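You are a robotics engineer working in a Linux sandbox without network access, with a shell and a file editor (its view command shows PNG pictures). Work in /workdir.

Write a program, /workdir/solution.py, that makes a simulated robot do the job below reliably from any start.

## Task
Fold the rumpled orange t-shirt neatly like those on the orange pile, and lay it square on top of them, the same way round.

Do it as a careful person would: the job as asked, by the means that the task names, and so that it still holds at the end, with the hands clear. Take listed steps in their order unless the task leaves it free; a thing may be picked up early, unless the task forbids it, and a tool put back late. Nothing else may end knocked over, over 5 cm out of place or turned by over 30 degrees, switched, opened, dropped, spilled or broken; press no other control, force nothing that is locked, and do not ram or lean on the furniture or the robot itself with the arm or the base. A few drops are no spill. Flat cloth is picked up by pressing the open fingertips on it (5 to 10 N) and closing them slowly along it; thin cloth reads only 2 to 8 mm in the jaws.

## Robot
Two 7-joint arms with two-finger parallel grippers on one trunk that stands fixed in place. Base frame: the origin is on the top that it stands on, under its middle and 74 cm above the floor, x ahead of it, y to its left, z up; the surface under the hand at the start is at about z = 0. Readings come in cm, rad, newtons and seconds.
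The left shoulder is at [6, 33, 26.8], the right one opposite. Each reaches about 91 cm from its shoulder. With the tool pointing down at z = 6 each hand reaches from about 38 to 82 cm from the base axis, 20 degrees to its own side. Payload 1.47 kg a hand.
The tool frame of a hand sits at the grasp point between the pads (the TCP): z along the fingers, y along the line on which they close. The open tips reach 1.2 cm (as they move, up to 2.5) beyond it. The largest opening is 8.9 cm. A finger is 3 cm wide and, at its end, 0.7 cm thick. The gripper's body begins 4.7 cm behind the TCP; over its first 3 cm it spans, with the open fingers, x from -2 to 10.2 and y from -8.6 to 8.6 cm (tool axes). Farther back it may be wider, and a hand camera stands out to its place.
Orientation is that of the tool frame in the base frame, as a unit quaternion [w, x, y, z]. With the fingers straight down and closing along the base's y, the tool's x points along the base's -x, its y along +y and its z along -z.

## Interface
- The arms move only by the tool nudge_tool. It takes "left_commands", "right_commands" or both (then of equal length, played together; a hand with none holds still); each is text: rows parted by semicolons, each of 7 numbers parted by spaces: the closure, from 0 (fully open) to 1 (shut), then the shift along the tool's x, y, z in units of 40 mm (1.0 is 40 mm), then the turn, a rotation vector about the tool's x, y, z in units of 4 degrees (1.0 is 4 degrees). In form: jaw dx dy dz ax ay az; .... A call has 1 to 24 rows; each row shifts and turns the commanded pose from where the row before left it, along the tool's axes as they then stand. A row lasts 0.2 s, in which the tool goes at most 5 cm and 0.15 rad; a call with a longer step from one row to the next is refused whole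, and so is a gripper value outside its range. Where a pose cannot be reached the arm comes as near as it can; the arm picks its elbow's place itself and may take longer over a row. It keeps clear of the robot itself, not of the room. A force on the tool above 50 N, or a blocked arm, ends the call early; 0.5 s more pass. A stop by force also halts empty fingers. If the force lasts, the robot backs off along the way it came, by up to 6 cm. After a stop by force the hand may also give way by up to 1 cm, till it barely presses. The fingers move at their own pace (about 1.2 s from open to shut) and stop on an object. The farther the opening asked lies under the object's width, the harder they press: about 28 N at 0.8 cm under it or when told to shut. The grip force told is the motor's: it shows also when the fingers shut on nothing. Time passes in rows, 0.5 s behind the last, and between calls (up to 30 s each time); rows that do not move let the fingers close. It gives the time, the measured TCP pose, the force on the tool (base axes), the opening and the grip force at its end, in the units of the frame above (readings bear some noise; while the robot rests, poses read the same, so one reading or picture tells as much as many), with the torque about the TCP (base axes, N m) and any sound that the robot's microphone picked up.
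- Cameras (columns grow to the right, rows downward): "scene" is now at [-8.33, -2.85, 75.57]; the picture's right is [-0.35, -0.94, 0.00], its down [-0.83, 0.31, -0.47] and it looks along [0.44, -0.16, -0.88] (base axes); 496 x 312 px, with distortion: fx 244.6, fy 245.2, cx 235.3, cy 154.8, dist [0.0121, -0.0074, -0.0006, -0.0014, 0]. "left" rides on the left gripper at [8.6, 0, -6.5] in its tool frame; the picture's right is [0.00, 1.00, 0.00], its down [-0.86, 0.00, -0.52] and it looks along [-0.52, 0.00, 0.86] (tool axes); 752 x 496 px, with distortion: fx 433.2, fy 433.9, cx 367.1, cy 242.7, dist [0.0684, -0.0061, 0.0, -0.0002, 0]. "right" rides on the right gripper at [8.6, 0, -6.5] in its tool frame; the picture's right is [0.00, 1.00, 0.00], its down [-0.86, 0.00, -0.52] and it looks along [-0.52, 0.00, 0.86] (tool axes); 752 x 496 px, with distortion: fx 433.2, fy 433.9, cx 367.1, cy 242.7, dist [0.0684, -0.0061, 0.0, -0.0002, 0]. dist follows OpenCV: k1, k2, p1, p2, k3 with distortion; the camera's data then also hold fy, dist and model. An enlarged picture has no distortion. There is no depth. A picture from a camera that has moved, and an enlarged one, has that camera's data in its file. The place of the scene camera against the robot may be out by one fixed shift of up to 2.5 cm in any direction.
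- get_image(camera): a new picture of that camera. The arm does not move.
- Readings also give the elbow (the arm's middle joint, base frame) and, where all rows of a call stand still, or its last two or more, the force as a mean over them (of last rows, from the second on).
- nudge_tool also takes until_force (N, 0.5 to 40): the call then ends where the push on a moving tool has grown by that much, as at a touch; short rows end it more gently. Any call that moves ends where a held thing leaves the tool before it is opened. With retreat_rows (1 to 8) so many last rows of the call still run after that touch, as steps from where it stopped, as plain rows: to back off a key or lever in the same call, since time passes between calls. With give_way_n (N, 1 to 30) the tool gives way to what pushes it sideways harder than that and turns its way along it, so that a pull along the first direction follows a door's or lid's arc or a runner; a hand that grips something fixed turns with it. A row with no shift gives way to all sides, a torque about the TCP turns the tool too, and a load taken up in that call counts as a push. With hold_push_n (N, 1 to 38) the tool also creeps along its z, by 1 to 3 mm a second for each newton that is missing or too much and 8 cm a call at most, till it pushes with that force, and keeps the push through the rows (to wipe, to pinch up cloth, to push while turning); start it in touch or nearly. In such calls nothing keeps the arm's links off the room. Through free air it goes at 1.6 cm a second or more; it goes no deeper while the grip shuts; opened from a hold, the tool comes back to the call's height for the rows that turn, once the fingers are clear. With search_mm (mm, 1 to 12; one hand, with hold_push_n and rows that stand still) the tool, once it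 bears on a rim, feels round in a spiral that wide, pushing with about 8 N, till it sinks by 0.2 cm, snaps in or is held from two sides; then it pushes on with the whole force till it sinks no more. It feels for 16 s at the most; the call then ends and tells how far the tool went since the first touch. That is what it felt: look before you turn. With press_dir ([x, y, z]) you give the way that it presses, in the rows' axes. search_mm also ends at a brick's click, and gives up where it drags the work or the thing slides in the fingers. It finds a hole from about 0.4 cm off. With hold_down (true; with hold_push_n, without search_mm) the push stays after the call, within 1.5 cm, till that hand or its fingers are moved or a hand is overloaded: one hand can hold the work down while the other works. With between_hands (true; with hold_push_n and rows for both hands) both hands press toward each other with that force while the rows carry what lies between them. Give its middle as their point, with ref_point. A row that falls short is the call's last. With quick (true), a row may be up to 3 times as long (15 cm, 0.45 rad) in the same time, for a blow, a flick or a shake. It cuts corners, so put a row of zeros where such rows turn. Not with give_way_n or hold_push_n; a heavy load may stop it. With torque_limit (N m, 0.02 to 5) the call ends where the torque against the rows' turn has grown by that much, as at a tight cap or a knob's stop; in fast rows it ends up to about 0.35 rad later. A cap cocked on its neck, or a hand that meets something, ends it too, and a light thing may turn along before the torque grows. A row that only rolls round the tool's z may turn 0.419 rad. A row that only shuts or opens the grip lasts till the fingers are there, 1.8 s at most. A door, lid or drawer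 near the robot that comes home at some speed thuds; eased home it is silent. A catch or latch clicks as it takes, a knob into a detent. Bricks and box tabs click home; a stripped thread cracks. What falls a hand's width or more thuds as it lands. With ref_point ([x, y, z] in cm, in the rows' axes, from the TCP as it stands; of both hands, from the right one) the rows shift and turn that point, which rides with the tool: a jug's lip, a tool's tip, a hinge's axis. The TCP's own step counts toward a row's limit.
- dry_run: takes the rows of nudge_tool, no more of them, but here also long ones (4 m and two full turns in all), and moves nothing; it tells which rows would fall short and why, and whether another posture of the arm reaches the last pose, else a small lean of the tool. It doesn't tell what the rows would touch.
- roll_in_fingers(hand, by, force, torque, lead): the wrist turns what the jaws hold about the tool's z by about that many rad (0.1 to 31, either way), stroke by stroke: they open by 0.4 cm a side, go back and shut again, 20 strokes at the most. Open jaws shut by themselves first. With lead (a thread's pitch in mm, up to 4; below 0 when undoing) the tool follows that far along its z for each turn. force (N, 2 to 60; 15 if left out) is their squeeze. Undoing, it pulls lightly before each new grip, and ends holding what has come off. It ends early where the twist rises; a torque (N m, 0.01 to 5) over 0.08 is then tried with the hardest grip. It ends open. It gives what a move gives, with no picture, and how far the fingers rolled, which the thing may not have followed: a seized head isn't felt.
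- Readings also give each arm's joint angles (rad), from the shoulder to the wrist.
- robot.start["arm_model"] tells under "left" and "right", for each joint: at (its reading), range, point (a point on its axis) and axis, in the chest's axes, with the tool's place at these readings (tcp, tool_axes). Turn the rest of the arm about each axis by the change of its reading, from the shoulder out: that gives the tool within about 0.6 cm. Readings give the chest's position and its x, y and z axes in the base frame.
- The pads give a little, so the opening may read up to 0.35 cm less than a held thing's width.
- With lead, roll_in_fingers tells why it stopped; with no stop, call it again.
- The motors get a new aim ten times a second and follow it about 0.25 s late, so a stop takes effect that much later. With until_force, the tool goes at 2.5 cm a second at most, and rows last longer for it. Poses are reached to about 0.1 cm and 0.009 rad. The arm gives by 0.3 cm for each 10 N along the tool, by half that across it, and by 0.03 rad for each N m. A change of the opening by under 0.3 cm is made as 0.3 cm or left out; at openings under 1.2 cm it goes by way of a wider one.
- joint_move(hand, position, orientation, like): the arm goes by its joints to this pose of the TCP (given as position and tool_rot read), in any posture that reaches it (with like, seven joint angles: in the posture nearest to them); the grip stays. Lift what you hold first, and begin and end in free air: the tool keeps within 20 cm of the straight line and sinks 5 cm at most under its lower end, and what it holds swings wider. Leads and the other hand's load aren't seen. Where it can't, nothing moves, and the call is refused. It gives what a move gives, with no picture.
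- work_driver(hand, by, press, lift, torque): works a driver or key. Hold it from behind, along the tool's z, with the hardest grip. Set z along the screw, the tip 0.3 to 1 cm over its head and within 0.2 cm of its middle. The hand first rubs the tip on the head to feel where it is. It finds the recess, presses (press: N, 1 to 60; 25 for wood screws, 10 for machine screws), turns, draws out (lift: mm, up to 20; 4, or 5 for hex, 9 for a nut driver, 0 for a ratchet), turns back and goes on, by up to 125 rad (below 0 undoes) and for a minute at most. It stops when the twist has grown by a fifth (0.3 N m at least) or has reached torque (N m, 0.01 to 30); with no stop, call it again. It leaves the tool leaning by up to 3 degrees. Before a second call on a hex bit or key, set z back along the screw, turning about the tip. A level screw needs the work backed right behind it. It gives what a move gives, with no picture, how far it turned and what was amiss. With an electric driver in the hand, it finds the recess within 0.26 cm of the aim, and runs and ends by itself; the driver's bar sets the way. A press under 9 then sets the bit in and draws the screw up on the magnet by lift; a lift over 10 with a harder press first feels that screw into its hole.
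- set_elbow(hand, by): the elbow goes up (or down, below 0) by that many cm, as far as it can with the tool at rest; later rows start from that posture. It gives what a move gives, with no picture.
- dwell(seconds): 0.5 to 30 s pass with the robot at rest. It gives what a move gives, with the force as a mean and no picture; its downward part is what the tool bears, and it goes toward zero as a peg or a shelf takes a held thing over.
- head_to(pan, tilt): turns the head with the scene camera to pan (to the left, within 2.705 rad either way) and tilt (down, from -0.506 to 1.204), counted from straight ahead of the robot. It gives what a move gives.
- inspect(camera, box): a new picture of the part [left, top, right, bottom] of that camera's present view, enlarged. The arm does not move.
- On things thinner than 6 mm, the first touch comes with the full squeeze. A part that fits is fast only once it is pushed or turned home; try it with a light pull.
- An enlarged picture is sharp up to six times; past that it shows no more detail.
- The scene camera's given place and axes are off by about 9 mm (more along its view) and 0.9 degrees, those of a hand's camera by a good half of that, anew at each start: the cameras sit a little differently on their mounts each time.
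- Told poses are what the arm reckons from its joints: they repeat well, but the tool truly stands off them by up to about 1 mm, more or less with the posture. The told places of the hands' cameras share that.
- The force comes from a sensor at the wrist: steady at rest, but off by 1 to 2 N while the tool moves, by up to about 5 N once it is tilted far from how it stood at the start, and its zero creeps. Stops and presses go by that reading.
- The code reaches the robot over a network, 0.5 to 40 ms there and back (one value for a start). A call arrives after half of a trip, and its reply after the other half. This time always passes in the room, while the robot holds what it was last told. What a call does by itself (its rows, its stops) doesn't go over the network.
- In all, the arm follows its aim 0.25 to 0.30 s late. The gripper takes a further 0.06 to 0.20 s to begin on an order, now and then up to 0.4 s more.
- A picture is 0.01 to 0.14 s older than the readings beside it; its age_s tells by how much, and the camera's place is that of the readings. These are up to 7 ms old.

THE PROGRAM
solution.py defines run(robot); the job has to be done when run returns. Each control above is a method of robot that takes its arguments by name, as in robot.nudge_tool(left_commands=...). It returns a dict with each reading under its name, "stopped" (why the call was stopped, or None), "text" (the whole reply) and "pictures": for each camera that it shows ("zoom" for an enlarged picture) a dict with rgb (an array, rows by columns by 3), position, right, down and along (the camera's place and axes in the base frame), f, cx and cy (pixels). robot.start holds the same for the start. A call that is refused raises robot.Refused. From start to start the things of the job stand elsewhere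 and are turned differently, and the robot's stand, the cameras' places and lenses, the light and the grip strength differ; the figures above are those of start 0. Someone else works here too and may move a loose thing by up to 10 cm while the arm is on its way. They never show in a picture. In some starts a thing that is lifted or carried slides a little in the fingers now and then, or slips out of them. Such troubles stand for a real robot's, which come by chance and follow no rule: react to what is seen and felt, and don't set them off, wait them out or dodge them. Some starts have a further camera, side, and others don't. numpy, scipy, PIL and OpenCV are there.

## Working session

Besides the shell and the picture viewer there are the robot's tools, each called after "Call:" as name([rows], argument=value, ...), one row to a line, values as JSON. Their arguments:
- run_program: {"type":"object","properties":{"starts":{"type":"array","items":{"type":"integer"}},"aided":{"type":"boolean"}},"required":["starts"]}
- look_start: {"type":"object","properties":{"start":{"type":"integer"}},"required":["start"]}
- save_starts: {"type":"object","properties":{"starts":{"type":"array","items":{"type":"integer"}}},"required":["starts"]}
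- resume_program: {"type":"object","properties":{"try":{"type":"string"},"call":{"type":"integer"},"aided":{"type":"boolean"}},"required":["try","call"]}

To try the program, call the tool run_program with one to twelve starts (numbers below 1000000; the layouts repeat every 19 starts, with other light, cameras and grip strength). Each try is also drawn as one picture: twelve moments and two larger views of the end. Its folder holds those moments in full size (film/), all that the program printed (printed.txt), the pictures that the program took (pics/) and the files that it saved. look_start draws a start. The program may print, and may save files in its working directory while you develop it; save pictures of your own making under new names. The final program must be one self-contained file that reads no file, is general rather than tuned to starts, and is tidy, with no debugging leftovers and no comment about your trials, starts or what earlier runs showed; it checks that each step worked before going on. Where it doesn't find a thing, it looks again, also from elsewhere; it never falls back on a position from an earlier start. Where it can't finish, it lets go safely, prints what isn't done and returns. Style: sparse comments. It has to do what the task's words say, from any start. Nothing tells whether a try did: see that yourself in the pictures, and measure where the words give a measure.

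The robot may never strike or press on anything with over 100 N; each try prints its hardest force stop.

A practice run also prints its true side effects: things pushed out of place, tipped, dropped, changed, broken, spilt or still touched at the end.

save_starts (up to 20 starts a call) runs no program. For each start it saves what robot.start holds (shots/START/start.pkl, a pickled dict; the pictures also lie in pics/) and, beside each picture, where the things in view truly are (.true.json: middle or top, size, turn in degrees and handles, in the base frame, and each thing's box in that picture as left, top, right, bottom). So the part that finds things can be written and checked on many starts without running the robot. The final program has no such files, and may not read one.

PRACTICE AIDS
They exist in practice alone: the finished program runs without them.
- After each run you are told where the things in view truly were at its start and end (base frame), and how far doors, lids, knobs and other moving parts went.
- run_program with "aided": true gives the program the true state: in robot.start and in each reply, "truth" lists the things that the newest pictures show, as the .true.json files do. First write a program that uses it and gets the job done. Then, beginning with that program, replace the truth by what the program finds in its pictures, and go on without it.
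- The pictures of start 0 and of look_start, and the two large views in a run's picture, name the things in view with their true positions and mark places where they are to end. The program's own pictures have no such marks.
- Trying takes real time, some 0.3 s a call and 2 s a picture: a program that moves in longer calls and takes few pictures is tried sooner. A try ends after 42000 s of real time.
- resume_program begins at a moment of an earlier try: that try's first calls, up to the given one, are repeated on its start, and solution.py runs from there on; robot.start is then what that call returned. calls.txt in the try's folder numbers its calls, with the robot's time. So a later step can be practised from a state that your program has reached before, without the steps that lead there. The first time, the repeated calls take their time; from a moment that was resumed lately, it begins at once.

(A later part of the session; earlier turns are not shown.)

```bash
cd /workdir; ls; ls sim src runs tmp | head -120; wc -l src/*.py sim/*.py; ls sim/heaps | wc -l; ps aux | grep python | head
```

```text
kin.py
mock0.py
mont.py
pics
pk.py
runs
shots
sim
solution.py
src
start0
tmp
runs:
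002_start1
003_start0
004_start0
004_start2
005_start1
005_start11
005_start12
005_start14
005_start18
005_start3
005_start6
005_start7
006_start14
007_start10
007_start15
007_start4
007_start5
007_start6
007_start8
008_start10
008_start15
008_start4
008_start5
008_start6
008_start8

sim:
cloth.py
draw.py
go.py
heaps
jit.py
mock.py
t1.py
t2.py
x1.py
x2.py

src:
a_motion.py
b_vision.py
base0.py
base1.py
base2.py
c_skills.py
e1.py
e2.py
e3.py
e4.py
e5.py
e6.py

tmp:
a1_pre.pkl
a1_shut.pkl
a2_pre.pkl
a2_shut.pkl
all.png
all.py
all_left.png
all_right.png
f6.png
g1.pkl
h1.pkl
h1_pre.pkl
h2.pkl
h2_pre.pkl
l1_l.pkl
l1_r.pkl
l2_held_left.pkl
l2_held_right.pkl
l2_l.pkl
l2_r.pkl
log.txt
m.png
m2.png
t.py
v1.py
v2.py
   192 src/a_motion.py
   170 src/b_vision.py
    92 src/base0.py
   128 src/base1.py
   153 src/base2.py
   453 src/c_skills.py
    20 src/e1.py
    36 src/e2.py
    11 src/e3.py
    19 src/e4.py
   144 src/e5.py
   212 src/e6.py
   257 sim/cloth.py
    51 sim/draw.py
    34 sim/go.py
   235 sim/jit.py
   200 sim/mock.py
    27 sim/t1.py
     5 sim/t2.py
    27 sim/x1.py
    13 sim/x2.py
  2479 total
21
agent     3014  0.0  0.0   4320  2668 ?        S    20:48   0:00 grep python
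```

```bash
cd /workdir; cat src/a_motion.py src/b_vision.py
```

```text
"""Spread a rumpled t-shirt, fold it like those on the pile and lay it on them. Lengths in cm, angles in degrees."""
import cv2
import numpy as np
from scipy.optimize import least_squares
from scipy.spatial.transform import Rotation as Rot

HANDS = ("left", "right")
OTHER = {"left": "right", "right": "left"}
SIGN = {"left": 1, "right": -1}
BASE = {"left": np.array([6.0, 33.0]), "right": np.array([6.0, -33.0])}
DOWN = np.diag([-1.0, 1.0, -1.0])
SPAN = 8.88
TIP = 2.43
LEANS = np.arange(-60, 80, 0.25)


class Setback(Exception):
    """A step did not work; the job goes on from a fresh look."""


def unit(v):
    v = np.asarray(v, float)
    return v / (np.linalg.norm(v) + 1e-9)


def heading(v):
    return float(np.degrees(np.arctan2(v[1], v[0])))


def way(angle):
    return np.array([np.cos(np.radians(angle)), np.sin(np.radians(angle))])


def across(v):
    return np.array([-v[1], v[0]])


def wrap(angle):
    return (angle + 180) % 360 - 180


def dist(a, b):
    return float(np.hypot(a[0] - b[0], a[1] - b[1]))


def pose(xy, z, yaw, lean=(0, 0), gap=SPAN):
    """Place of the shut fingertips, yaw (180: camera ahead), lean of the fingers toward x and y, opening."""
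    return np.array([xy[0], xy[1], z, yaw, lean[0], lean[1], gap], float)


def change(p, xy=None, z=None, yaw=None, lean=None, gap=None):
    p = p.copy()
    for part, value in ((slice(0, 2), xy), (2, z), (3, yaw), (slice(4, 6), lean), (6, gap)):
        if value is not None:
            p[part] = value
    return p


def leaning(lean):
    return Rot.from_rotvec([lean[1], -lean[0], 0], degrees=True)


def axes(p):
    return (leaning(p[4:6]) * Rot.from_euler("z", p[3], degrees=True)).as_matrix() @ DOWN


def yaw_for(hand, xy, closing, prefer=180):
    """The yaw that closes the jaws along a line, nearest to `prefer` counted from the arm's own direction."""
    mid = heading(np.asarray(xy) - BASE[hand]) + prefer
    return mid + (heading(closing) - mid) % 180 - 90


def in_reach(hand, p):
    """The pose with its lean changed as little as the arm's reach demands."""
    out = unit(p[:2] - BASE[hand])
    s, c = np.sin(np.radians(LEANS)), np.cos(np.radians(LEANS))
    far, high = dist(p, BASE[hand]) - 29.3 * s - 7.6 * c, p[2] + 29.3 * c - 7.6 * s - 26.8
    miss = np.maximum(np.hypot(far, high) - 62.0, 0) + np.maximum(15.8 - far, 0)
    want = p[4:6] @ out
    best = LEANS[np.argmin(miss * 100 + np.abs(LEANS - want))]
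    return change(p, lean=p[4:6] + out * (best - want))


def resting(p, height):
    """The pose lowered till its lower fingertip is at this height."""
    R = axes(p)
    back = TIP - np.interp(p[6], [0, 2.7, 4.5, 6.5, SPAN], [2.43, 2.5, 2.36, 2.0, 1.22])
    return change(p, z=height + back * R[2, 2] + abs(R[2, 1]) * (p[6] / 2 + 0.6) + abs(R[2, 0]))


class Arms:
    def __init__(self, robot):
        self.robot = robot
        self.state = dict(robot.start)
        self.at = {h: self.measured(h, SPAN if self.width(h) > 2.2 else 0) for h in HANDS}

    def __getitem__(self, hand):
        return self.at[hand]

    def width(self, hand):
        return self.state[hand + "_gripper_width"]

    def force(self, hand):
        return np.array(self.state[hand + "_wrist_force"], float)

    def holds(self, hand):
        return self.at[hand][6] == 0 and self.width(hand) > 0.08

    def tool(self, hand):
        w, x, y, z = self.state[hand + "_tool_rot"]
        return np.array(self.state[hand + "_position"], float), Rot.from_quat([x, y, z, w]).as_matrix()

    def measured(self, hand, gap, near=None):
        tcp, R = self.tool(hand)
        tip = tcp + TIP * R[:, 2]
        lean = unit(R[:2, 2]) * np.degrees(np.arccos(np.clip(-R[2, 2], -1, 1)))
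        yaw = heading(-leaning(lean).inv().apply(R[:, 0]))
        if near is None:
            near = heading(tip[:2] - BASE[hand]) + 180 + SIGN[hand] * np.degrees(self.state[hand + "_joint angles"][6])
        return pose(tip, tip[2], near + wrap(yaw - near), lean, gap)

    def rows(self, hand, poses):
        tcp, R = self.tool(hand)
        rows = []
        for p in poses:
            S = axes(p)
            goal = p[:3] - TIP * S[:, 2]
            row = np.clip(1 - p[6] / SPAN, 0, 1), *(R.T @ (goal - tcp) / 4), *(Rot.from_matrix(R.T @ S).as_rotvec(degrees=True) / 4)
            rows.append(" ".join("%.4f" % v for v in row))
            tcp, R = goal, S
        return "; ".join(rows)

    def plan(self, goals, step, turn):
        """One pose a row, from where the hands are through their goals, leg by leg together."""
        now = {h: self.at[h] for h in goals}
        paths = {h: [] for h in goals}
        for leg in range(max(map(len, goals.values()))):
            then = {h: in_reach(h, g[min(leg, len(g) - 1)]) for h, g in goals.items()}
            fine, cost = {}, np.zeros(12)
            for h in goals:
                fine[h] = np.array([now[h]] + [in_reach(h, p) for p in np.linspace(now[h], then[h], 13)[1:]])
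                R = Rot.from_matrix([axes(p) for p in fine[h]])
                shifts = np.linalg.norm(np.diff(fine[h][:, :3] - R.apply([0, 0, TIP]), axis=0), axis=1)
                cost = np.max([cost, shifts / step, (R[:-1].inv() * R[1:]).magnitude() / turn], axis=0)
            total = np.r_[0, np.cumsum(cost + 1e-4)]
            marks = np.linspace(0, total[-1], int(np.ceil(total[-1])) + 1)[1:]
            for h in goals:
                paths[h] += list(np.stack([np.interp(marks, total, column) for column in fine[h].T], 1))
            now = then
        return paths

    def go(self, goals, step=4.6, **options):
        """Moves through the poses given for each hand, `step` cm a row. Returns why it was stopped, if it was."""
        goals = {h: g if isinstance(g, list) else [g] for h, g in goals.items()}
        quick = step > 4.8
        if quick:
            options["quick"] = True
        paths = self.plan(goals, step, 0.3 if quick else 0.138)
        while True:
            left = len(next(iter(paths.values())))
            size = -(-left // -(-left // 24))
            commands = {h + "_commands": self.rows(h, path[:size]) for h, path in paths.items()}
            self.state.update(self.robot.nudge_tool(**commands, **options))
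            for h, path in paths.items():
                self.at[h] = self.measured(h, path[size - 1][6], path[size - 1][3])
            if self.state["stopped"] or size == left:
                return self.state["stopped"]
            paths = self.plan({h: path[size:] for h, path in paths.items()}, *((14, 0.43) if quick else (4.95, 0.148)))

    def picture(self, hand):
        self.state.update(self.robot.get_image(camera=hand))
        return self.state["pictures"][hand]

    def fingers(self, hand):
        tcp, R = self.tool(hand)
        half = self.width(hand) / 2
        tip = 1.6 if half > 4 else 2.8
        shape = np.array([(x, y, z) for x in (-1.8, 1.8) for y, z in ((half - 0.3, tip), (half + 1.2, tip), (half - 0.3, -4), (half + 2.6, -4))])
        return [tcp + shape * [1, side, 1] @ R.T for side in (1, -1)]

    def raise_elbow(self, hand):
        """Takes out the sideways drift of the elbow; the hand must be in free air."""
        if abs(self.state[hand + "_joint angles"][2]) < 0.55:
            return
        tcp, R = self.tool(hand)
        turn = heading((tcp - 27 * R[:, 2])[:2] - BASE[hand])
        like = np.radians([-SIGN[hand] * turn, -20, 0, 100, 0, 85, SIGN[hand] * (self.at[hand][3] - turn - 180)])
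        try:
            self.state.update(self.robot.joint_move(hand=hand, position=tcp.tolist(), orientation=list(self.state[hand + "_tool_rot"]), like=like.tolist()))
        except self.robot.Refused:
            self.state.update(self.robot.set_elbow(hand=hand, by=15))
        self.at[hand] = self.measured(hand, self.at[hand][6], self.at[hand][3])


CELL = 0.2
CORNER = np.array([-2.0, -66.0])
GRID = CORNER + CELL * np.indices((390, 640)).transpose(1, 2, 0)

# Half of the flat shirt's outline, across and up from the middle of its hem.
HEM, ARMPIT, CUFF, SLEEVE, NECK, NAPE = np.array([(16.1, 0), (16.2, 26), (19.6, 24.3), (25.1, 32.5), (5.3, 41.3), (0, 39.1)])
HALF = np.array([HEM, ARMPIT, CUFF, SLEEVE, NECK, (3.2, 39.7), NAPE])
OUTLINE = np.vstack([HALF, HALF[-2::-1] * [-1, 1]])


class Frame:
    """A place on the table: v runs toward the collar, u to the right of that."""

    def __init__(self, origin, angle):
        self.origin, self.angle = np.array(origin, float), wrap(angle)
        self.up, self.side = way(angle), way(angle - 90)

    def __call__(self, uv):
        return self.origin + np.asarray(uv, float) @ [self.side, self.up]

    def local(self, xy):
        return (np.asarray(xy) - self.origin) @ np.transpose([self.side, self.up])


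def project(pic, points):
    q = (points - pic["position"]) @ np.transpose([pic["right"], pic["down"], pic["along"]])
    depth = np.maximum(q[..., 2], 0.5)
    x, y = np.clip(q[..., 0] / depth, -1.5, 1.5), np.clip(q[..., 1] / depth, -1.5, 1.5)
    k1, k2, p1, p2, k3 = pic.get("dist", np.zeros(5))
    r2 = x * x + y * y
    radial = 1 + r2 * (k1 + r2 * (k2 + r2 * k3))
    u = pic["f"] * (x * radial + 2 * p1 * x * y + p2 * (r2 + 2 * x * x)) + pic["cx"]
    v = pic.get("fy", pic["f"]) * (y * radial + p1 * (r2 + 2 * y * y) + 2 * p2 * x * y) + pic["cy"]
    return np.stack([u, v], -1)


def remounted(pic, error):
    """The picture with its camera shifted and turned in its own axes."""
    R = np.array([pic["right"], pic["down"], pic["along"]])
    right, down, along = Rot.from_rotvec(error[3:], degrees=True).as_matrix() @ R
    return {**pic, "position": pic["position"] + error[:3] @ R, "right": right, "down": down, "along": along}


def triangulate(sightings, guess):
    """A mark's place and the hand cameras' mounting errors, from (hand, picture, pixel) sightings of it."""
    def misses(x):
        errors = dict(zip(HANDS, x[3:].reshape(2, 6)))
        return np.concatenate([project(remounted(pic, errors[h]), x[:3]) - pixel for h, pic, pixel in sightings] + [x[3:] / 0.35])

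    fit = least_squares(misses, np.r_[guess, np.zeros(12)])
    return fit.x[:3], dict(zip(HANDS, fit.x[3:].reshape(2, 6))), np.abs(fit.fun[:-12]).max()


def disc(radius):
    return cv2.getStructuringElement(cv2.MORPH_ELLIPSE, (2 * round(radius / CELL) + 1,) * 2)


def grown(mask, radius):
    return (cv2.dilate if radius > 0 else cv2.erode)(mask.astype(np.uint8), disc(abs(radius))) > 0


def filled(polygon):
    cells = np.round((polygon - CORNER)[:, ::-1] / CELL * 16).astype(np.int32)
    return cv2.fillPoly(np.zeros(GRID.shape[:2], np.uint8), [cells], 1, shift=4) > 0


def area(mask):
    return mask.sum() * CELL ** 2


def sample(field, points):
    cells = ((points - CORNER) / CELL).astype(np.float32).reshape(1, -1, 2)
    return cv2.remap(field.astype(np.float32), cells[..., 1], cells[..., 0], cv2.INTER_LINEAR, borderMode=cv2.BORDER_REPLICATE)[0]


def along_outline(polygon, spacing=1.0):
    ends = zip(polygon, np.roll(polygon, -1, 0))
    return np.vstack([np.linspace(a, b, max(1, round(dist(a, b) / spacing)), endpoint=False) for a, b in ends])


def block(frame, half, top):
    return np.array([[*frame(half * [u, v]), z] for u in (-1, 1) for v in (-1, 1) for z in (0, top)])


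class View:
    """A picture redrawn as a map of the level z; `screens` are convex bodies that hide what is behind them."""

    def __init__(self, pic, z=0.5, screens=()):
        self.pic, self.z = pic, z
        pixels = project(pic, np.dstack([GRID, np.full(GRID.shape[:2], z)])).astype(np.float32)
        clear = np.pad(np.ones(np.subtract(pic["rgb"].shape[:2], 4), np.uint8), 2)
        for body in screens:
            cv2.fillConvexPoly(clear, cv2.convexHull(project(pic, body).astype(np.int32)), 0)
        self.seen = cv2.remap(clear, pixels, None, cv2.INTER_NEAREST) > 0
        rgb = cv2.remap(cv2.GaussianBlur(pic["rgb"].astype(np.float32), (0, 0), 0.7), pixels, None, cv2.INTER_LINEAR) + 1
        plain = self.seen & (np.ptp(rgb, axis=2) < 0.3 * rgb.max(2)) & (rgb.max(2) > 50)
        if plain.any():
            grey = np.median(rgb[plain], axis=0)
            rgb *= grey.mean() / grey
        self.light = rgb.mean(2)
        red, green, blue = rgb.transpose(2, 0, 1)
        orange = self.seen & (red - blue > 0.36 * red + 3) & (red > 1.15 * green) & (green > 0.9 * blue)
        self.orange = grown(grown(orange, -0.4), 0.4)

    def blobs(self):
        """The patches of orange cloth, print included, largest first."""
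        closed = grown(grown(self.orange, 0.4), -0.4).astype(np.uint8)
        rims = sorted(cv2.findContours(closed, cv2.RETR_EXTERNAL, cv2.CHAIN_APPROX_NONE)[0], key=cv2.contourArea, reverse=True)
        return [cv2.fillPoly(np.zeros_like(closed), [rim], 1) > 0 for rim in rims if cv2.contourArea(rim) * CELL ** 2 > 25]

    def print_on(self, blob):
        return grown(blob, -0.6) & self.seen & ~self.orange & (self.light > 0.9 * np.median(self.light[blob]))

    def table_edge(self):
        """How far ahead the smooth top gives way to the floor."""
        light = cv2.GaussianBlur(np.log(self.light), (0, 0), 2, sigmaY=0.7)
        rough = np.abs(light - cv2.GaussianBlur(light, (1, 9), 0))
        bare = grown(self.seen, -1.4) & ~grown(self.orange, 3) & (np.abs(GRID[..., 1] + 5) < 38)
        rows = np.array([np.log(np.median(r[b]) + 1e-4) if b.sum() > 50 else np.nan for r, b in zip(rough, bare)])
        steps = np.array([rows[i:i + 15].mean() - rows[i - 15:i].mean() if GRID[i, 0, 0] > 35 else 0 for i in range(len(rows) - 15)])
        best = np.argmax(np.nan_to_num(steps))
        return float(GRID[best, 0, 0] + 0.7) if steps[best] > 0.5 else None


def rectangle(blob):
    """The middle and heading of the long axis, the size, and how well the patch fills it."""
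    middle, size, angle = cv2.minAreaRect(GRID[blob].astype(np.float32))
    frame = Frame(middle, angle if size[0] > size[1] else angle + 90)
    return frame, np.sort(size), area(blob) / np.prod(np.add(size, CELL))


def collar_first(view, blob, frame, size):
    """The frame turned toward the end of a folded shirt that shows the collar's seams."""
    seams = np.hypot(*np.gradient(cv2.GaussianBlur(np.log(view.light), (0, 0), 0.8)))
    u, v = frame.local(GRID).transpose(2, 0, 1)
    cloth = grown(blob, -1.0) & ~grown(view.print_on(blob), 1.0) & (np.abs(u) < 0.3 * size[0])
    ends = [np.mean(seams[cloth & (sign * v > 0.25 * size[1])]) for sign in (1, -1)]
    return Frame(frame.origin, frame.angle + 180 * (ends[1] > ends[0])), max(ends) / min(ends)


def tip_of(points, direction):
    """The end of the cloth in a direction, and the way in which that corner points."""
    reach = points @ direction
    end = points[reach > reach.max() - 0.35].mean(0)
    near = points[np.linalg.norm(points - end, axis=1) < 4.5]
    return end, unit(end - near.mean(0))


def fit_outline(cloth, known, polygon, guesses):
    """The frame that lays a polygon best on the cloth's rim, and how far outside the rim each of its points lies."""
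    inside = cv2.distanceTransform((cloth | ~known).astype(np.uint8), cv2.DIST_L2, 5)
    outside = cv2.distanceTransform((~cloth).astype(np.uint8), cv2.DIST_L2, 5)
    field = (outside - inside + np.where(cloth, 0.5, -0.5)) * CELL
    rim, sure = along_outline(polygon), grown(known, -0.6)

    def misses(x, frame=None):
        points = (frame or Frame(x[:2], x[2]))(rim)
        return sample(field, points) * (sample(sure, points) > 0.5)

    def overlap(frame):
        shape = filled(frame(polygon)) & known
        return (shape & cloth).sum() / max((shape | cloth & known).sum(), 1)

    fits = [least_squares(misses, [*g.origin, g.angle], loss="soft_l1", f_scale=0.4, x_scale=[1, 1, 3], max_nfev=30,
                          jac=lambda x: np.transpose([(misses(x + d) - misses(x - d)) / (2 * d.max()) for d in np.diag([0.2, 0.2, 0.6])])).x
            for g in sorted(guesses, key=overlap, reverse=True)[:3]]
    best = max((Frame(x[:2], x[2]) for x in fits), key=overlap)
    return best, overlap(best), rim, misses(None, best)
```

```bash
cd /workdir; cat src/c_skills.py
```

```text
BITE = 2.2
PARK = {"left": pose([38, 34], 42, 170, (12, 0)), "right": pose([38, -38], 36, 180, (8, 0))}
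OVERHEAD = pose([41, -15], 53, 180, (23, 0))


def camera_over(xy, height, yaw):
    """The pose from which the hand's camera looks straight down on a place."""
    return pose(xy + 4.2 * way(yaw), height - 11.7, yaw, -24 * way(yaw))


def grip(hand, edge, outward, prefer=170, lean=(0, 0), bite=BITE, gap=4.4, slope=0):
    """Open and shut pose for pinching an edge. The jaws are turned to stay level where the hand has to lean."""
    lean = in_reach(hand, pose(edge - outward * bite / 2, 0, 0, lean - outward * slope))[4:6]
    options = [way(heading(outward) + turn) for turn in sorted(range(-70, 71, 5), key=abs)]
    closing = min(options, key=lambda d: max(-slope - 4 - d @ lean, d @ lean - 3, 0))
    half = gap / 2 * (closing @ outward)
    middle = edge + outward * (half - bite)
    wide = pose(middle, 0, yaw_for(hand, middle, closing, prefer), lean, gap)
    return wide, change(wide, xy=middle - closing * half, gap=0)


def arc(start, end, lean, bow):
    """Poses that turn a held edge over, like a page, from where it is to the place `end`."""
    high = bow * dist(start, end) / 2
    path = []
    for angle in np.linspace(0, np.pi, 9)[1:]:
        part = (1 - np.cos(angle)) / 2
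        p = start + (change(end, lean=lean) - start) * part
        path.append(change(p, z=p[2] + high * np.sin(angle)))
    return path


class Job:
    def __init__(self, robot):
        self.arms = Arms(robot)
        self.mount = {h: np.zeros(6) for h in HANDS}
        self.edge = self.pile = self.size = self.top = self.mark = None

    # Looking

    def view(self, hand, z=0.5, behind_pile=True):
        pic = self.arms.picture(hand)
        screens = self.arms.fingers(hand)
        if behind_pile:
            screens.append(block(self.pile, self.size / 2 + 1.3, self.top + 0.3))
        return View(remounted(pic, self.mount[hand]), z, screens)

    def travel(self, goals):
        """Moves free hands, rising first where they are low."""
        arms = self.arms
        arms.go({h: [change(arms[h], z=max(arms[h][2], 16)), g, g] for h, g in goals.items()}, 11)

    def park(self, **goals):
        self.travel(goals)
        for h in goals:
            self.arms.raise_elbow(h)

    def shirt(self, hand):
        """A view from this hand, and the shirt in it."""
        view = self.view(hand)
        work = (np.abs(GRID[..., 1]) < 50) & (GRID[..., 0] > 3) & (GRID[..., 0] < self.edge + 1)
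        blobs = [b & work for b in view.blobs() if area(b & work) > 40]
        if not blobs:
            raise Setback("the shirt is not in view")
        return view, max(blobs, key=area)

    def overview(self):
        self.park(left=PARK["left"], right=OVERHEAD)
        return self.shirt("right")

    def folded_in(self, view):
        """The most rectangular patch with a print, as its patch and the middle of the print."""
        found = [(rectangle(b)[2], i, b) for i, b in enumerate(view.blobs()) if area(b) > 200 and area(view.print_on(b)) > 15]
        if not found or max(found)[0] < 0.78:
            return None
        blob = max(found)[2]
        return blob, np.r_[GRID[view.print_on(blob)].mean(0), view.z]

    def survey(self):
        """Finds the table's far edge and the pile, and lines the cameras up on the pile's print."""
        for shift in (0, -14, 14):
            self.travel({"left": pose([42, 25 + shift], 48, 180, (24, 0)), "right": pose([44, -20 + shift], 50, 180, (30, 0))})
            views = {h: self.view(h, 5, False) for h in HANDS}
            found = self.folded_in(views["left"])
            if found:
                break
        else:
            raise Setback("the pile is not in view")
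        mark = found[1]
        sightings = []

        def sight(hand, goals):
            self.travel(goals)
            view = self.view(hand, mark[2], False)
            prints = [view.print_on(b) for b in view.blobs() if sample(b, mark[:2])[0] > 0]
            if not prints or area(prints[0]) < 15:
                raise Setback("the pile's print is not in view")
            sightings.append((hand, view.pic, project(view.pic, np.r_[GRID[prints[0]].mean(0), view.z])))

        self.mount = {h: np.zeros(6) for h in HANDS}
        azimuth = heading(mark[:2] - BASE["left"])
        sight("left", {"left": camera_over(mark[:2], 50, azimuth + 265), "right": pose([42, -28], 50, 180, (20, 0))})
        sight("left", {"left": camera_over(mark[:2], 50, azimuth + 95)})
        sight("left", {"left": camera_over(mark[:2] + [18, 6], 50, 175)})
        sight("right", {"left": change(PARK["left"], xy=[38, max(34, mark[1] + 14)]), "right": pose([44, mark[1] - 27], 50, 180, (26, 0))})
        self.mark, self.mount, miss = triangulate(sightings, mark)
        if miss > 4 or not 1 < self.mark[2] < 15:
            raise Setback("the sightings of the pile disagree")
        self.top = self.mark[2]
        self.measure_pile(View(remounted(sightings[1][1], self.mount["left"]), self.top - 0.6))
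        edges = [View(remounted(v.pic, self.mount[h]), 0).table_edge() for h, v in views.items()]
        if not any(edges):
            raise Setback("the table's edge is not in view")
        self.edge = max(e for e in edges if e)

    def measure_pile(self, view):
        found = self.folded_in(view)
        if not found:
            raise Setback("the pile is not in view")
        frame, self.size, _ = rectangle(found[0])
        self.pile = collar_first(view, found[0], frame, self.size)[0]
        self.mark = found[1]

    def room(self):
        """The y at which the pile begins."""
        return block(self.pile, self.size / 2 + 0.7, 0)[:, 1].min()

    # Gripping

    def pinch(self, grips, thick=0.0, clear=6.0):
        """Presses the open fingertips on the cloth and closes them along it."""
        arms = self.arms
        wide = {h: g[0] for h, g in grips.items()}
        arms.go({h: [change(arms[h], z=max(arms[h][2], clear + 4)), change(p, z=clear + 6), change(p, z=clear), resting(p, thick + 2.5), resting(p, thick + 2.5)]
                 for h, p in wide.items()}, 9)
        rest = {h: arms.force(h)[2] for h in grips}
        height = {h: thick + 0.05 for h in grips}
        arms.go({h: [resting(p, height[h] + up) for up in (1.0, 0.3, 0, 0)] for h, p in wide.items()})
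        for _ in range(6):
            push = {h: arms.force(h)[2] - rest[h] for h in grips}
            light = [h for h in grips if push[h] < 2.5 and height[h] > -0.05]
            for h in grips:
                height[h] = max(height[h] + np.clip((push[h] - 7) / 25, -0.28, 0.6), -0.1)
            if not light:
                break
            arms.go({h: [resting(p, height[h])] * 2 for h, p in wide.items()})
        arms.go({h: [resting(a + (b - a) * part, height[h]) for part in (0, 0.25, 0.5, 0.7)] + [change(resting(b, height[h]), gap=1.2), resting(b, height[h])]
                 for h, (a, b) in grips.items()})
        self.check_hold(*grips)

    def check_hold(self, *hands):
        for h in hands:
            if not self.arms.holds(h):
                raise Setback(f"the {h} hand holds no cloth")

    def carry(self, goals, step=6.5):
        """Moves hands that hold the shirt."""
        holding = [h for h in HANDS if self.arms.holds(h)]
        stopped = self.arms.go(goals, step)
        if stopped:
            raise Setback(stopped)
        self.check_hold(*holding)

    def release(self, away):
        """Opens each hand where it is and draws it off the cloth in the given direction."""
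        paths = {}
        for h, direction in away.items():
            p = change(self.arms[h], gap=3.6)
            paths[h] = [p, change(p, xy=p[:2] + 1.5 * direction, z=p[2] + 0.6), change(p, xy=p[:2] + 2.5 * direction, z=p[2] + 3), change(p, xy=p[:2] + 2.5 * direction, z=p[2] + 8)]
        self.arms.go(paths)

    # Spreading

    def take_heap(self, skip):
        """Takes the rumpled shirt by a part that sticks out; returns the hand that holds it."""
        view, blob = self.overview()
        points = GRID[grown(grown(blob, -1), 1)]
        middle = points.mean(0)
        tips = []
        for end, outward in sorted((tip_of(points, way(a)) for a in range(0, 360, 20)), key=lambda t: -dist(t[0], middle)):
            free = 13 < end[0] < self.edge - 2.5 and min(dist(end, b) for b in BASE.values()) > 17 and sample(grown(view.seen, -2.5), end)[0] > 0.5
            if free and all(dist(end, t[0]) > 7 for t in tips):
                tips.append((end, outward))
        if not tips:
            raise Setback("no part of the shirt can be reached")
        end, outward = tips[skip % len(tips)]
        hand = min(HANDS, key=lambda h: abs(dist(end, BASE[h]) - 42))
        if hand == "left":
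            self.travel({"right": PARK["right"]})
        self.pinch({hand: grip(hand, end, outward, bite=3.2, gap=5.4)}, thick=0.7, clear=10)
        return hand

    def take_lowest(self, holder):
        """Lets the shirt hang from one hand, lays it out, and takes what hung lowest with the other."""
        arms, free = self.arms, OTHER[holder]
        far = min(self.edge - 8, 47)
        start, end = np.array(([far, -25], [27, 17]) if holder == "left" else ([far, min(self.room() - 8, 2)], [far - 13, -41]))
        back = unit(start - end)
        turn = np.clip(arms[holder][3] - heading(arms[holder][:2] - BASE[holder]), 130, 230)
        high = pose(start, 54, heading(start - BASE[holder]) + turn, (10, 0), 0)
        low = pose(end, self.top + 7, heading(end - BASE[holder]) + turn, (0, 0), 0)
        aside = PARK[free]
        watch = pose(start + [1, 0] - 4 * back, 38, 180, (18, 0))
        self.carry({holder: [change(arms[holder], z=max(arms[holder][2], 25)), high, high, high], free: [aside]}, 7.5)
        self.carry({holder: [(high + low) / 2, low, low], free: [aside, (aside + watch) / 2, watch]}, 6)
        view, blob = self.shirt(free)
        tip, outward = tip_of(GRID[blob], back)
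        if dist(tip, end) < 24:
            self.release({holder: -back})
            self.travel({holder: PARK[holder]})
        self.pinch({free: grip(free, tip, outward, prefer=150)}, thick=0.1)

    def stretch(self, yaws, rise=0.0):
        """Hangs the shirt between the hands, the left one higher by `rise`, and returns how far apart they get."""
        arms = self.arms

        def apart(length):
            half = np.sqrt(length ** 2 - rise ** 2) / 2
            return {h: pose([42, -13 + SIGN[h] * half], 42 + SIGN[h] * rise / 2, yaws[h], (0, 0), 0) for h in HANDS}

        length = max(np.linalg.norm(arms["left"][:3] - arms["right"][:3]) - 3, 22)
        self.carry({h: [change(arms[h], z=max(arms[h][2], 14)), p, p] for h, p in apart(length).items()}, 7)
        arms.go(apart(60), 2, until_force=2.5)
        self.check_hold(*HANDS)
        return np.linalg.norm(arms["left"][:3] - arms["right"][:3])

    def line(self, x, y, width, z, lean, ahead=0.0, rise=0.0):
        """Both hands side by side, the right one at x, y, z and the left one `ahead` of it toward the robot."""
        return {"left": pose([x - ahead, y + width], z + rise, self.arms["left"][3], (lean, 0), 0),
                "right": pose([x, y], z, self.arms["right"][3], (lean, 0), 0)}

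    def sweep(self, *lines):
        self.carry({h: [line[h] for line in lines] for h in HANDS})

    def lay_out(self, length):
        """Draws the shirt over the far edge onto the table and keeps hold of it."""
        width, edge = length - 1.5, self.edge
        y = np.clip(self.room() - 2 - width, -40, -30)
        height = max(self.top + 3, 4.5 + (58 - edge) / 0.85)
        self.sweep(self.line(edge - 1, y + 3, width, 40, 20), self.line(edge + 2, y + 3, width, height, 22),
                   self.line(36, y, width, height, 15), self.line(24, y, width, height, 0))

    def take_apex(self):
        """With the shirt laid out along a diagonal, moves the left hand to the sleeve that sticks out."""
        arms = self.arms
        middle = (arms["left"][1] + arms["right"][1]) / 2
        self.release({"left": way(90)})
        self.park(left=pose([min(self.edge - 8, 48), middle + 6], 40, 170, (20, 0)))
        view, blob = self.shirt("left")
        tip, outward = tip_of(GRID[blob], way(0))
        beside_right = tip[1] < middle
        self.pinch({"left": grip("left", tip, outward, prefer=145 if beside_right else 260)})
        return beside_right

    def take_hem(self):
        """With the shirt laid out by its sleeves, moves the right hand to the hem's left corner."""
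        y = self.arms["left"][1]
        self.release({"right": way(-90)})
        self.park(right=pose([min(self.edge - 8, 48), y - 20], 40, 180, (20, 0)))
        view, blob = self.shirt("right")
        points = GRID[blob]
        corner, _ = tip_of(points[points[:, 0] > points[:, 0].max() - 12], way(45))
        self.pinch({"right": grip("right", corner - [1.3, 0], way(90), prefer=150)})

    def lay_by_side(self, length):
        """Lays the shirt by a sleeve and a hem corner. If its print comes up, takes it by the far side instead."""
        edge, ahead = self.edge, SLEEVE[0] - HEM[0] - 0.4
        width = np.sqrt(length ** 2 - ahead ** 2) - 2
        y = np.clip(self.room() - 1.5 - NECK[1], -40, -28) + 1.3
        pause = self.line(edge - 25 + ahead, y, width, 4, 15, ahead, 2)
        pause["left"][4] = min(35, 2 * (edge - 36))
        self.sweep(self.line(edge + 1, y, width, 40, 20, 0, ahead), self.line(edge + 3, y, width, 5, 20, 0, ahead),
                   self.line(edge - 6, y, width, 3, 15, ahead - 2, 3), pause)
        view = self.view("left", 1.0)
        chest = np.linalg.norm(GRID - [edge - 3, y + 28], axis=2) < 10
        if not any(area(view.print_on(b) & chest) > 6 for b in view.blobs()):
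            end = self.line(np.clip(edge - 41, 19.5, 22), y, width, 1.0, 0, ahead)
            end["left"][4] = -12
            self.sweep(end)
            return True
        end = self.line(23, y, width, max(2, 4.5 + (57 - edge) / 0.85), 0, ahead)
        end["left"][2] = 7.5 + (65 - edge) / 0.9
        self.sweep(end)
        self.release({"left": way(90), "right": way(-90)})
        view, blob = self.overview()
        points = GRID[blob]
        sleeve, outward = tip_of(points[points[:, 1] > y + 16], way(0))
        corner, _ = tip_of(points[points[:, 1] < y + 16], way(-45))
        self.pinch({"left": grip("left", sleeve, outward, prefer=130), "right": grip("right", corner + [0, 1.3], way(0), prefer=90)})
        return False

    def spread(self, attempt):
        """Leaves the shirt flat and face down, collar to the left, with its near side in the hands."""
        arms = self.arms
        holder = self.take_heap(attempt)
        for turn in range(5):
            self.take_lowest(holder)
            if arms.holds(holder):
                length = self.stretch({"left": 90, "right": 90})
                if length > 48.5:
                    break
                if turn == 2:
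                    self.lay_out(length)
                    self.take_apex()
                    holder = "right"
                self.release({holder: way(90 * SIGN[holder])})
            holder = OTHER[holder]
        else:
            raise Setback("no two opposite corners were found")
        self.lay_out(length)
        if self.take_apex():
            yaws = {"left": 90, "right": 260}
        else:
            length = self.stretch({"left": 255, "right": 260})
            if not 39 < length < 50:
                raise Setback("the hands do not hold the two sleeves")
            self.lay_out(length)
            self.take_hem()
            yaws = {"left": 90, "right": 90}
        for _ in range(3):
            length = self.stretch(yaws, SLEEVE[0] - HEM[0])
            if not 29 < length < 40:
                raise Setback("the hands do not hold one side")
            if self.lay_by_side(length):
                return
            yaws = {"left": 90, "right": 90}
        raise Setback("the shirt does not come to lie face down")

    # Folding

    def turn_over(self, ends, lean, bow, away):
        self.carry({h: arc(self.arms[h], end, lean[h], bow) for h, end in ends.items()}, 4.6)
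        self.release({h: away for h in ends})

    def fold_near_side(self):
        arms = self.arms
        crease = self.size[0] / 2 + 0.6
        flap = {"left": SLEEVE[0] - 2.6 - crease, "right": HEM[0] - BITE - crease}
        expected = Frame(arms["right"][:2] + [HEM[0] - BITE, -1.3], 90)
        ends = {h: change(arms[h], xy=arms[h][:2] + [2 * flap[h], 0], z=1.3) for h in HANDS}
        self.turn_over(ends, {h: (-25, 0) for h in HANDS}, 0.7, way(0))
        return expected

    def fold_far_side(self, expected):
        view, blob = self.overview()
        half = self.size[0] / 2
        known = view.seen & (GRID[..., 0] < self.edge - 0.5) & (expected.local(GRID)[..., 0] > 3 - half)
        frame, overlap, rim, misses = fit_outline(blob, known, OUTLINE, [Frame(expected.origin, 90 + a) for a in (-8, 0, 8)])
        u, v = frame.local(GRID[blob]).T
        near = [np.percentile(u[np.abs(v - at) < 4], 0.7) if (np.abs(v - at) < 4).any() else 0 for at in (6, 33)]
        body = rim[:, 0] < HEM[0] + 0.5
        self.note("near fold", frame.origin, frame.angle, overlap, near, np.percentile(np.abs(misses[body]), [50, 90, 100]), np.abs(misses[~body]).max())
        if overlap < 0.88 or np.percentile(np.abs(misses[body]), 90) > 1.5 or np.abs(np.add(near, half)).max() > 2.2:
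            raise Setback("the shirt does not lie flat")
        width = 2 * half + np.clip(-0.6 * (near[1] + half), -0.8, 0.8)
        line = [frame([side + width + 0.6, at]) for side, at in zip(near, (6, 33))]
        outward = -across(unit(line[1] - line[0]))
        points = GRID[blob & (GRID[..., 0] < self.edge - 0.6)]
        sleeve, pointing = tip_of(points[v[GRID[blob][:, 0] < self.edge - 0.6] > 20], frame.side)
        corner = min(frame([HEM[0] - misses[np.argmin(np.linalg.norm(rim - [HEM[0], 3], axis=1))], 1.6]), np.array([self.edge - 0.6, frame([HEM[0], 1.6])[1]]), key=lambda p: p[0])
        self.pinch({"left": grip("left", sleeve, unit(pointing + 2 * frame.side), prefer=130), "right": grip("right", corner, frame.side, prefer=90)})
        ends = {}
        for h in HANDS:
            p = self.arms[h]
            ends[h] = change(p, xy=p[:2] - 2 * outward * ((p[:2] - line[0]) @ outward), z=1.7)
        self.turn_over(ends, {h: 25 * outward for h in HANDS}, 0.7, -outward)

    def folded(self, z):
        """The frame at the right-hand end of the folded shirt, its size, and how well it fills that."""
        self.park(left=PARK["left"], right=OVERHEAD)
        view = self.view("right", z)
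        blobs = view.blobs()
        if not blobs:
            raise Setback("the shirt is not in view")
        frame, size, fill = rectangle(blobs[0])
        if abs(frame.up[1]) < 0.7:
            frame, size = Frame(frame.origin, frame.angle + 90), size[::-1]
        frame = Frame(frame.origin, frame.angle + 180 * (frame.up[1] < 0))
        self.note("folded", frame.origin, frame.angle, size, fill)
        return Frame(frame([0, -size[1] / 2]), frame.angle), size, fill

    def fold_hem(self):
        frame, (width, length), fill = self.folded(0.9)
        if abs(width - self.size[0]) > 2.6 or abs(length - NECK[1]) > 3 or fill < 0.85:
            raise Setback("the sides are not folded square")
        grips = {h: grip(h, frame([SIGN[h] * (width / 2 - 1.9), 0.3]), -frame.up, prefer=p, lean=-SIGN[h] * 12 * frame.side) for h, p in (("left", 245), ("right", 170))}
        self.pinch(grips, thick=0.25)
        crease = length - self.size[1] - 0.9
        ends = {}
        for h in HANDS:
            u, v = frame.local(self.arms[h][:2])
            ends[h] = change(self.arms[h], xy=frame([u, 2 * crease - v]), z=2.6, yaw=frame.angle + 90)
        self.turn_over(ends, {h: -SIGN[h] * 12 * frame.side - 25 * frame.up for h in HANDS}, 0.7, frame.up)

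    def stack(self):
        """Takes the folded shirt by its fold, and lays it on the pile with the other face up."""
        arms = self.arms
        frame, (width, length), fill = self.folded(1.2)
        if np.abs(np.subtract((width, length), self.size)).max() > 2.8 or fill < 0.82:
            raise Setback("the shirt is not folded square")
        self.travel({"left": camera_over(self.pile.origin + [3, 0], 50, 150), "right": change(OVERHEAD, xy=[42, -26])})
        self.measure_pile(self.view("left", self.top - 0.6, False))
        pile, slope, bite = self.pile, 20, 2.8
        spots = {"left": 1.9 - width / 2, "right": width / 2 - 1.9}
        grips = {h: grip(h, frame([u, 0]), -frame.up, prefer=(240, 150)[u > 0], lean=-1.6 * u * frame.side, bite=bite, gap=5.5, slope=slope) for h, u in spots.items()}
        self.pinch(grips, thick=0.1)
        turn = wrap(pile.angle + 180 - frame.angle)

        def held(place, z, lean):
            """Both hands across a frame whose v runs toward the pile's far end."""
            return {h: pose(place([u, 0]), z, place.angle + 90, -1.6 * u * place.side - lean * place.up, 0) for h, u in spots.items()}

        def over(v, z, lean):
            return held(Frame(pile([0, -v]), frame.angle + turn), self.top + z, lean)

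        half = self.size[1] / 2
        start = over(-half - 0.5, length + 1, 15)
        midway = Frame((frame([0, 14]) + pile([0, half])) / 2 + [5, 0], frame.angle + turn / 2)
        self.sweep(held(Frame(frame([0, 9]), frame.angle), 14, -5), held(Frame(frame([0, 15]), frame.angle), length + 6, 0),
                   held(midway, self.top + length + 2, 5), start, start, start)
        end = length / 2 - bite
        self.carry({h: [over(v, z, lean)[h] for v, z, lean in ((-half, length - 4, 15), (-2, 11, 20), (end - 3, 4, 28), (end, 1.5, 30))] for h in HANDS}, 4)
        self.release({h: -pile.up for h in HANDS})

    def let_go(self):
        arms = self.arms
        holding = [h for h in HANDS if arms.holds(h)]
        if holding and max(arms[h][2] for h in holding) > 18:
            shift = [min(self.edge - 14, 36), -14] - np.mean([arms[h][:2] for h in holding], axis=0)
            arms.go({h: [change(arms[h], xy=arms[h][:2] + shift, z=z) for z in (max(arms[h][2], 30), 14)] for h in holding}, 6)
        arms.go({h: change(arms[h], gap=SPAN) for h in HANDS})
        self.park(**PARK)

    def note(self, *a): pass


def run(robot):
    job = Job(robot)
    job.survey()
    job.note("survey", job.edge, job.pile.origin, job.pile.angle, job.size, job.top, job.mount)
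    for attempt in range(3):
        try:
            job.spread(attempt)
            job.fold_far_side(job.fold_near_side())
            job.fold_hem()
            job.stack()
            job.park(**PARK)
            return
        except Setback as setback:
            job.note("SETBACK", setback)
            job.let_go()
```

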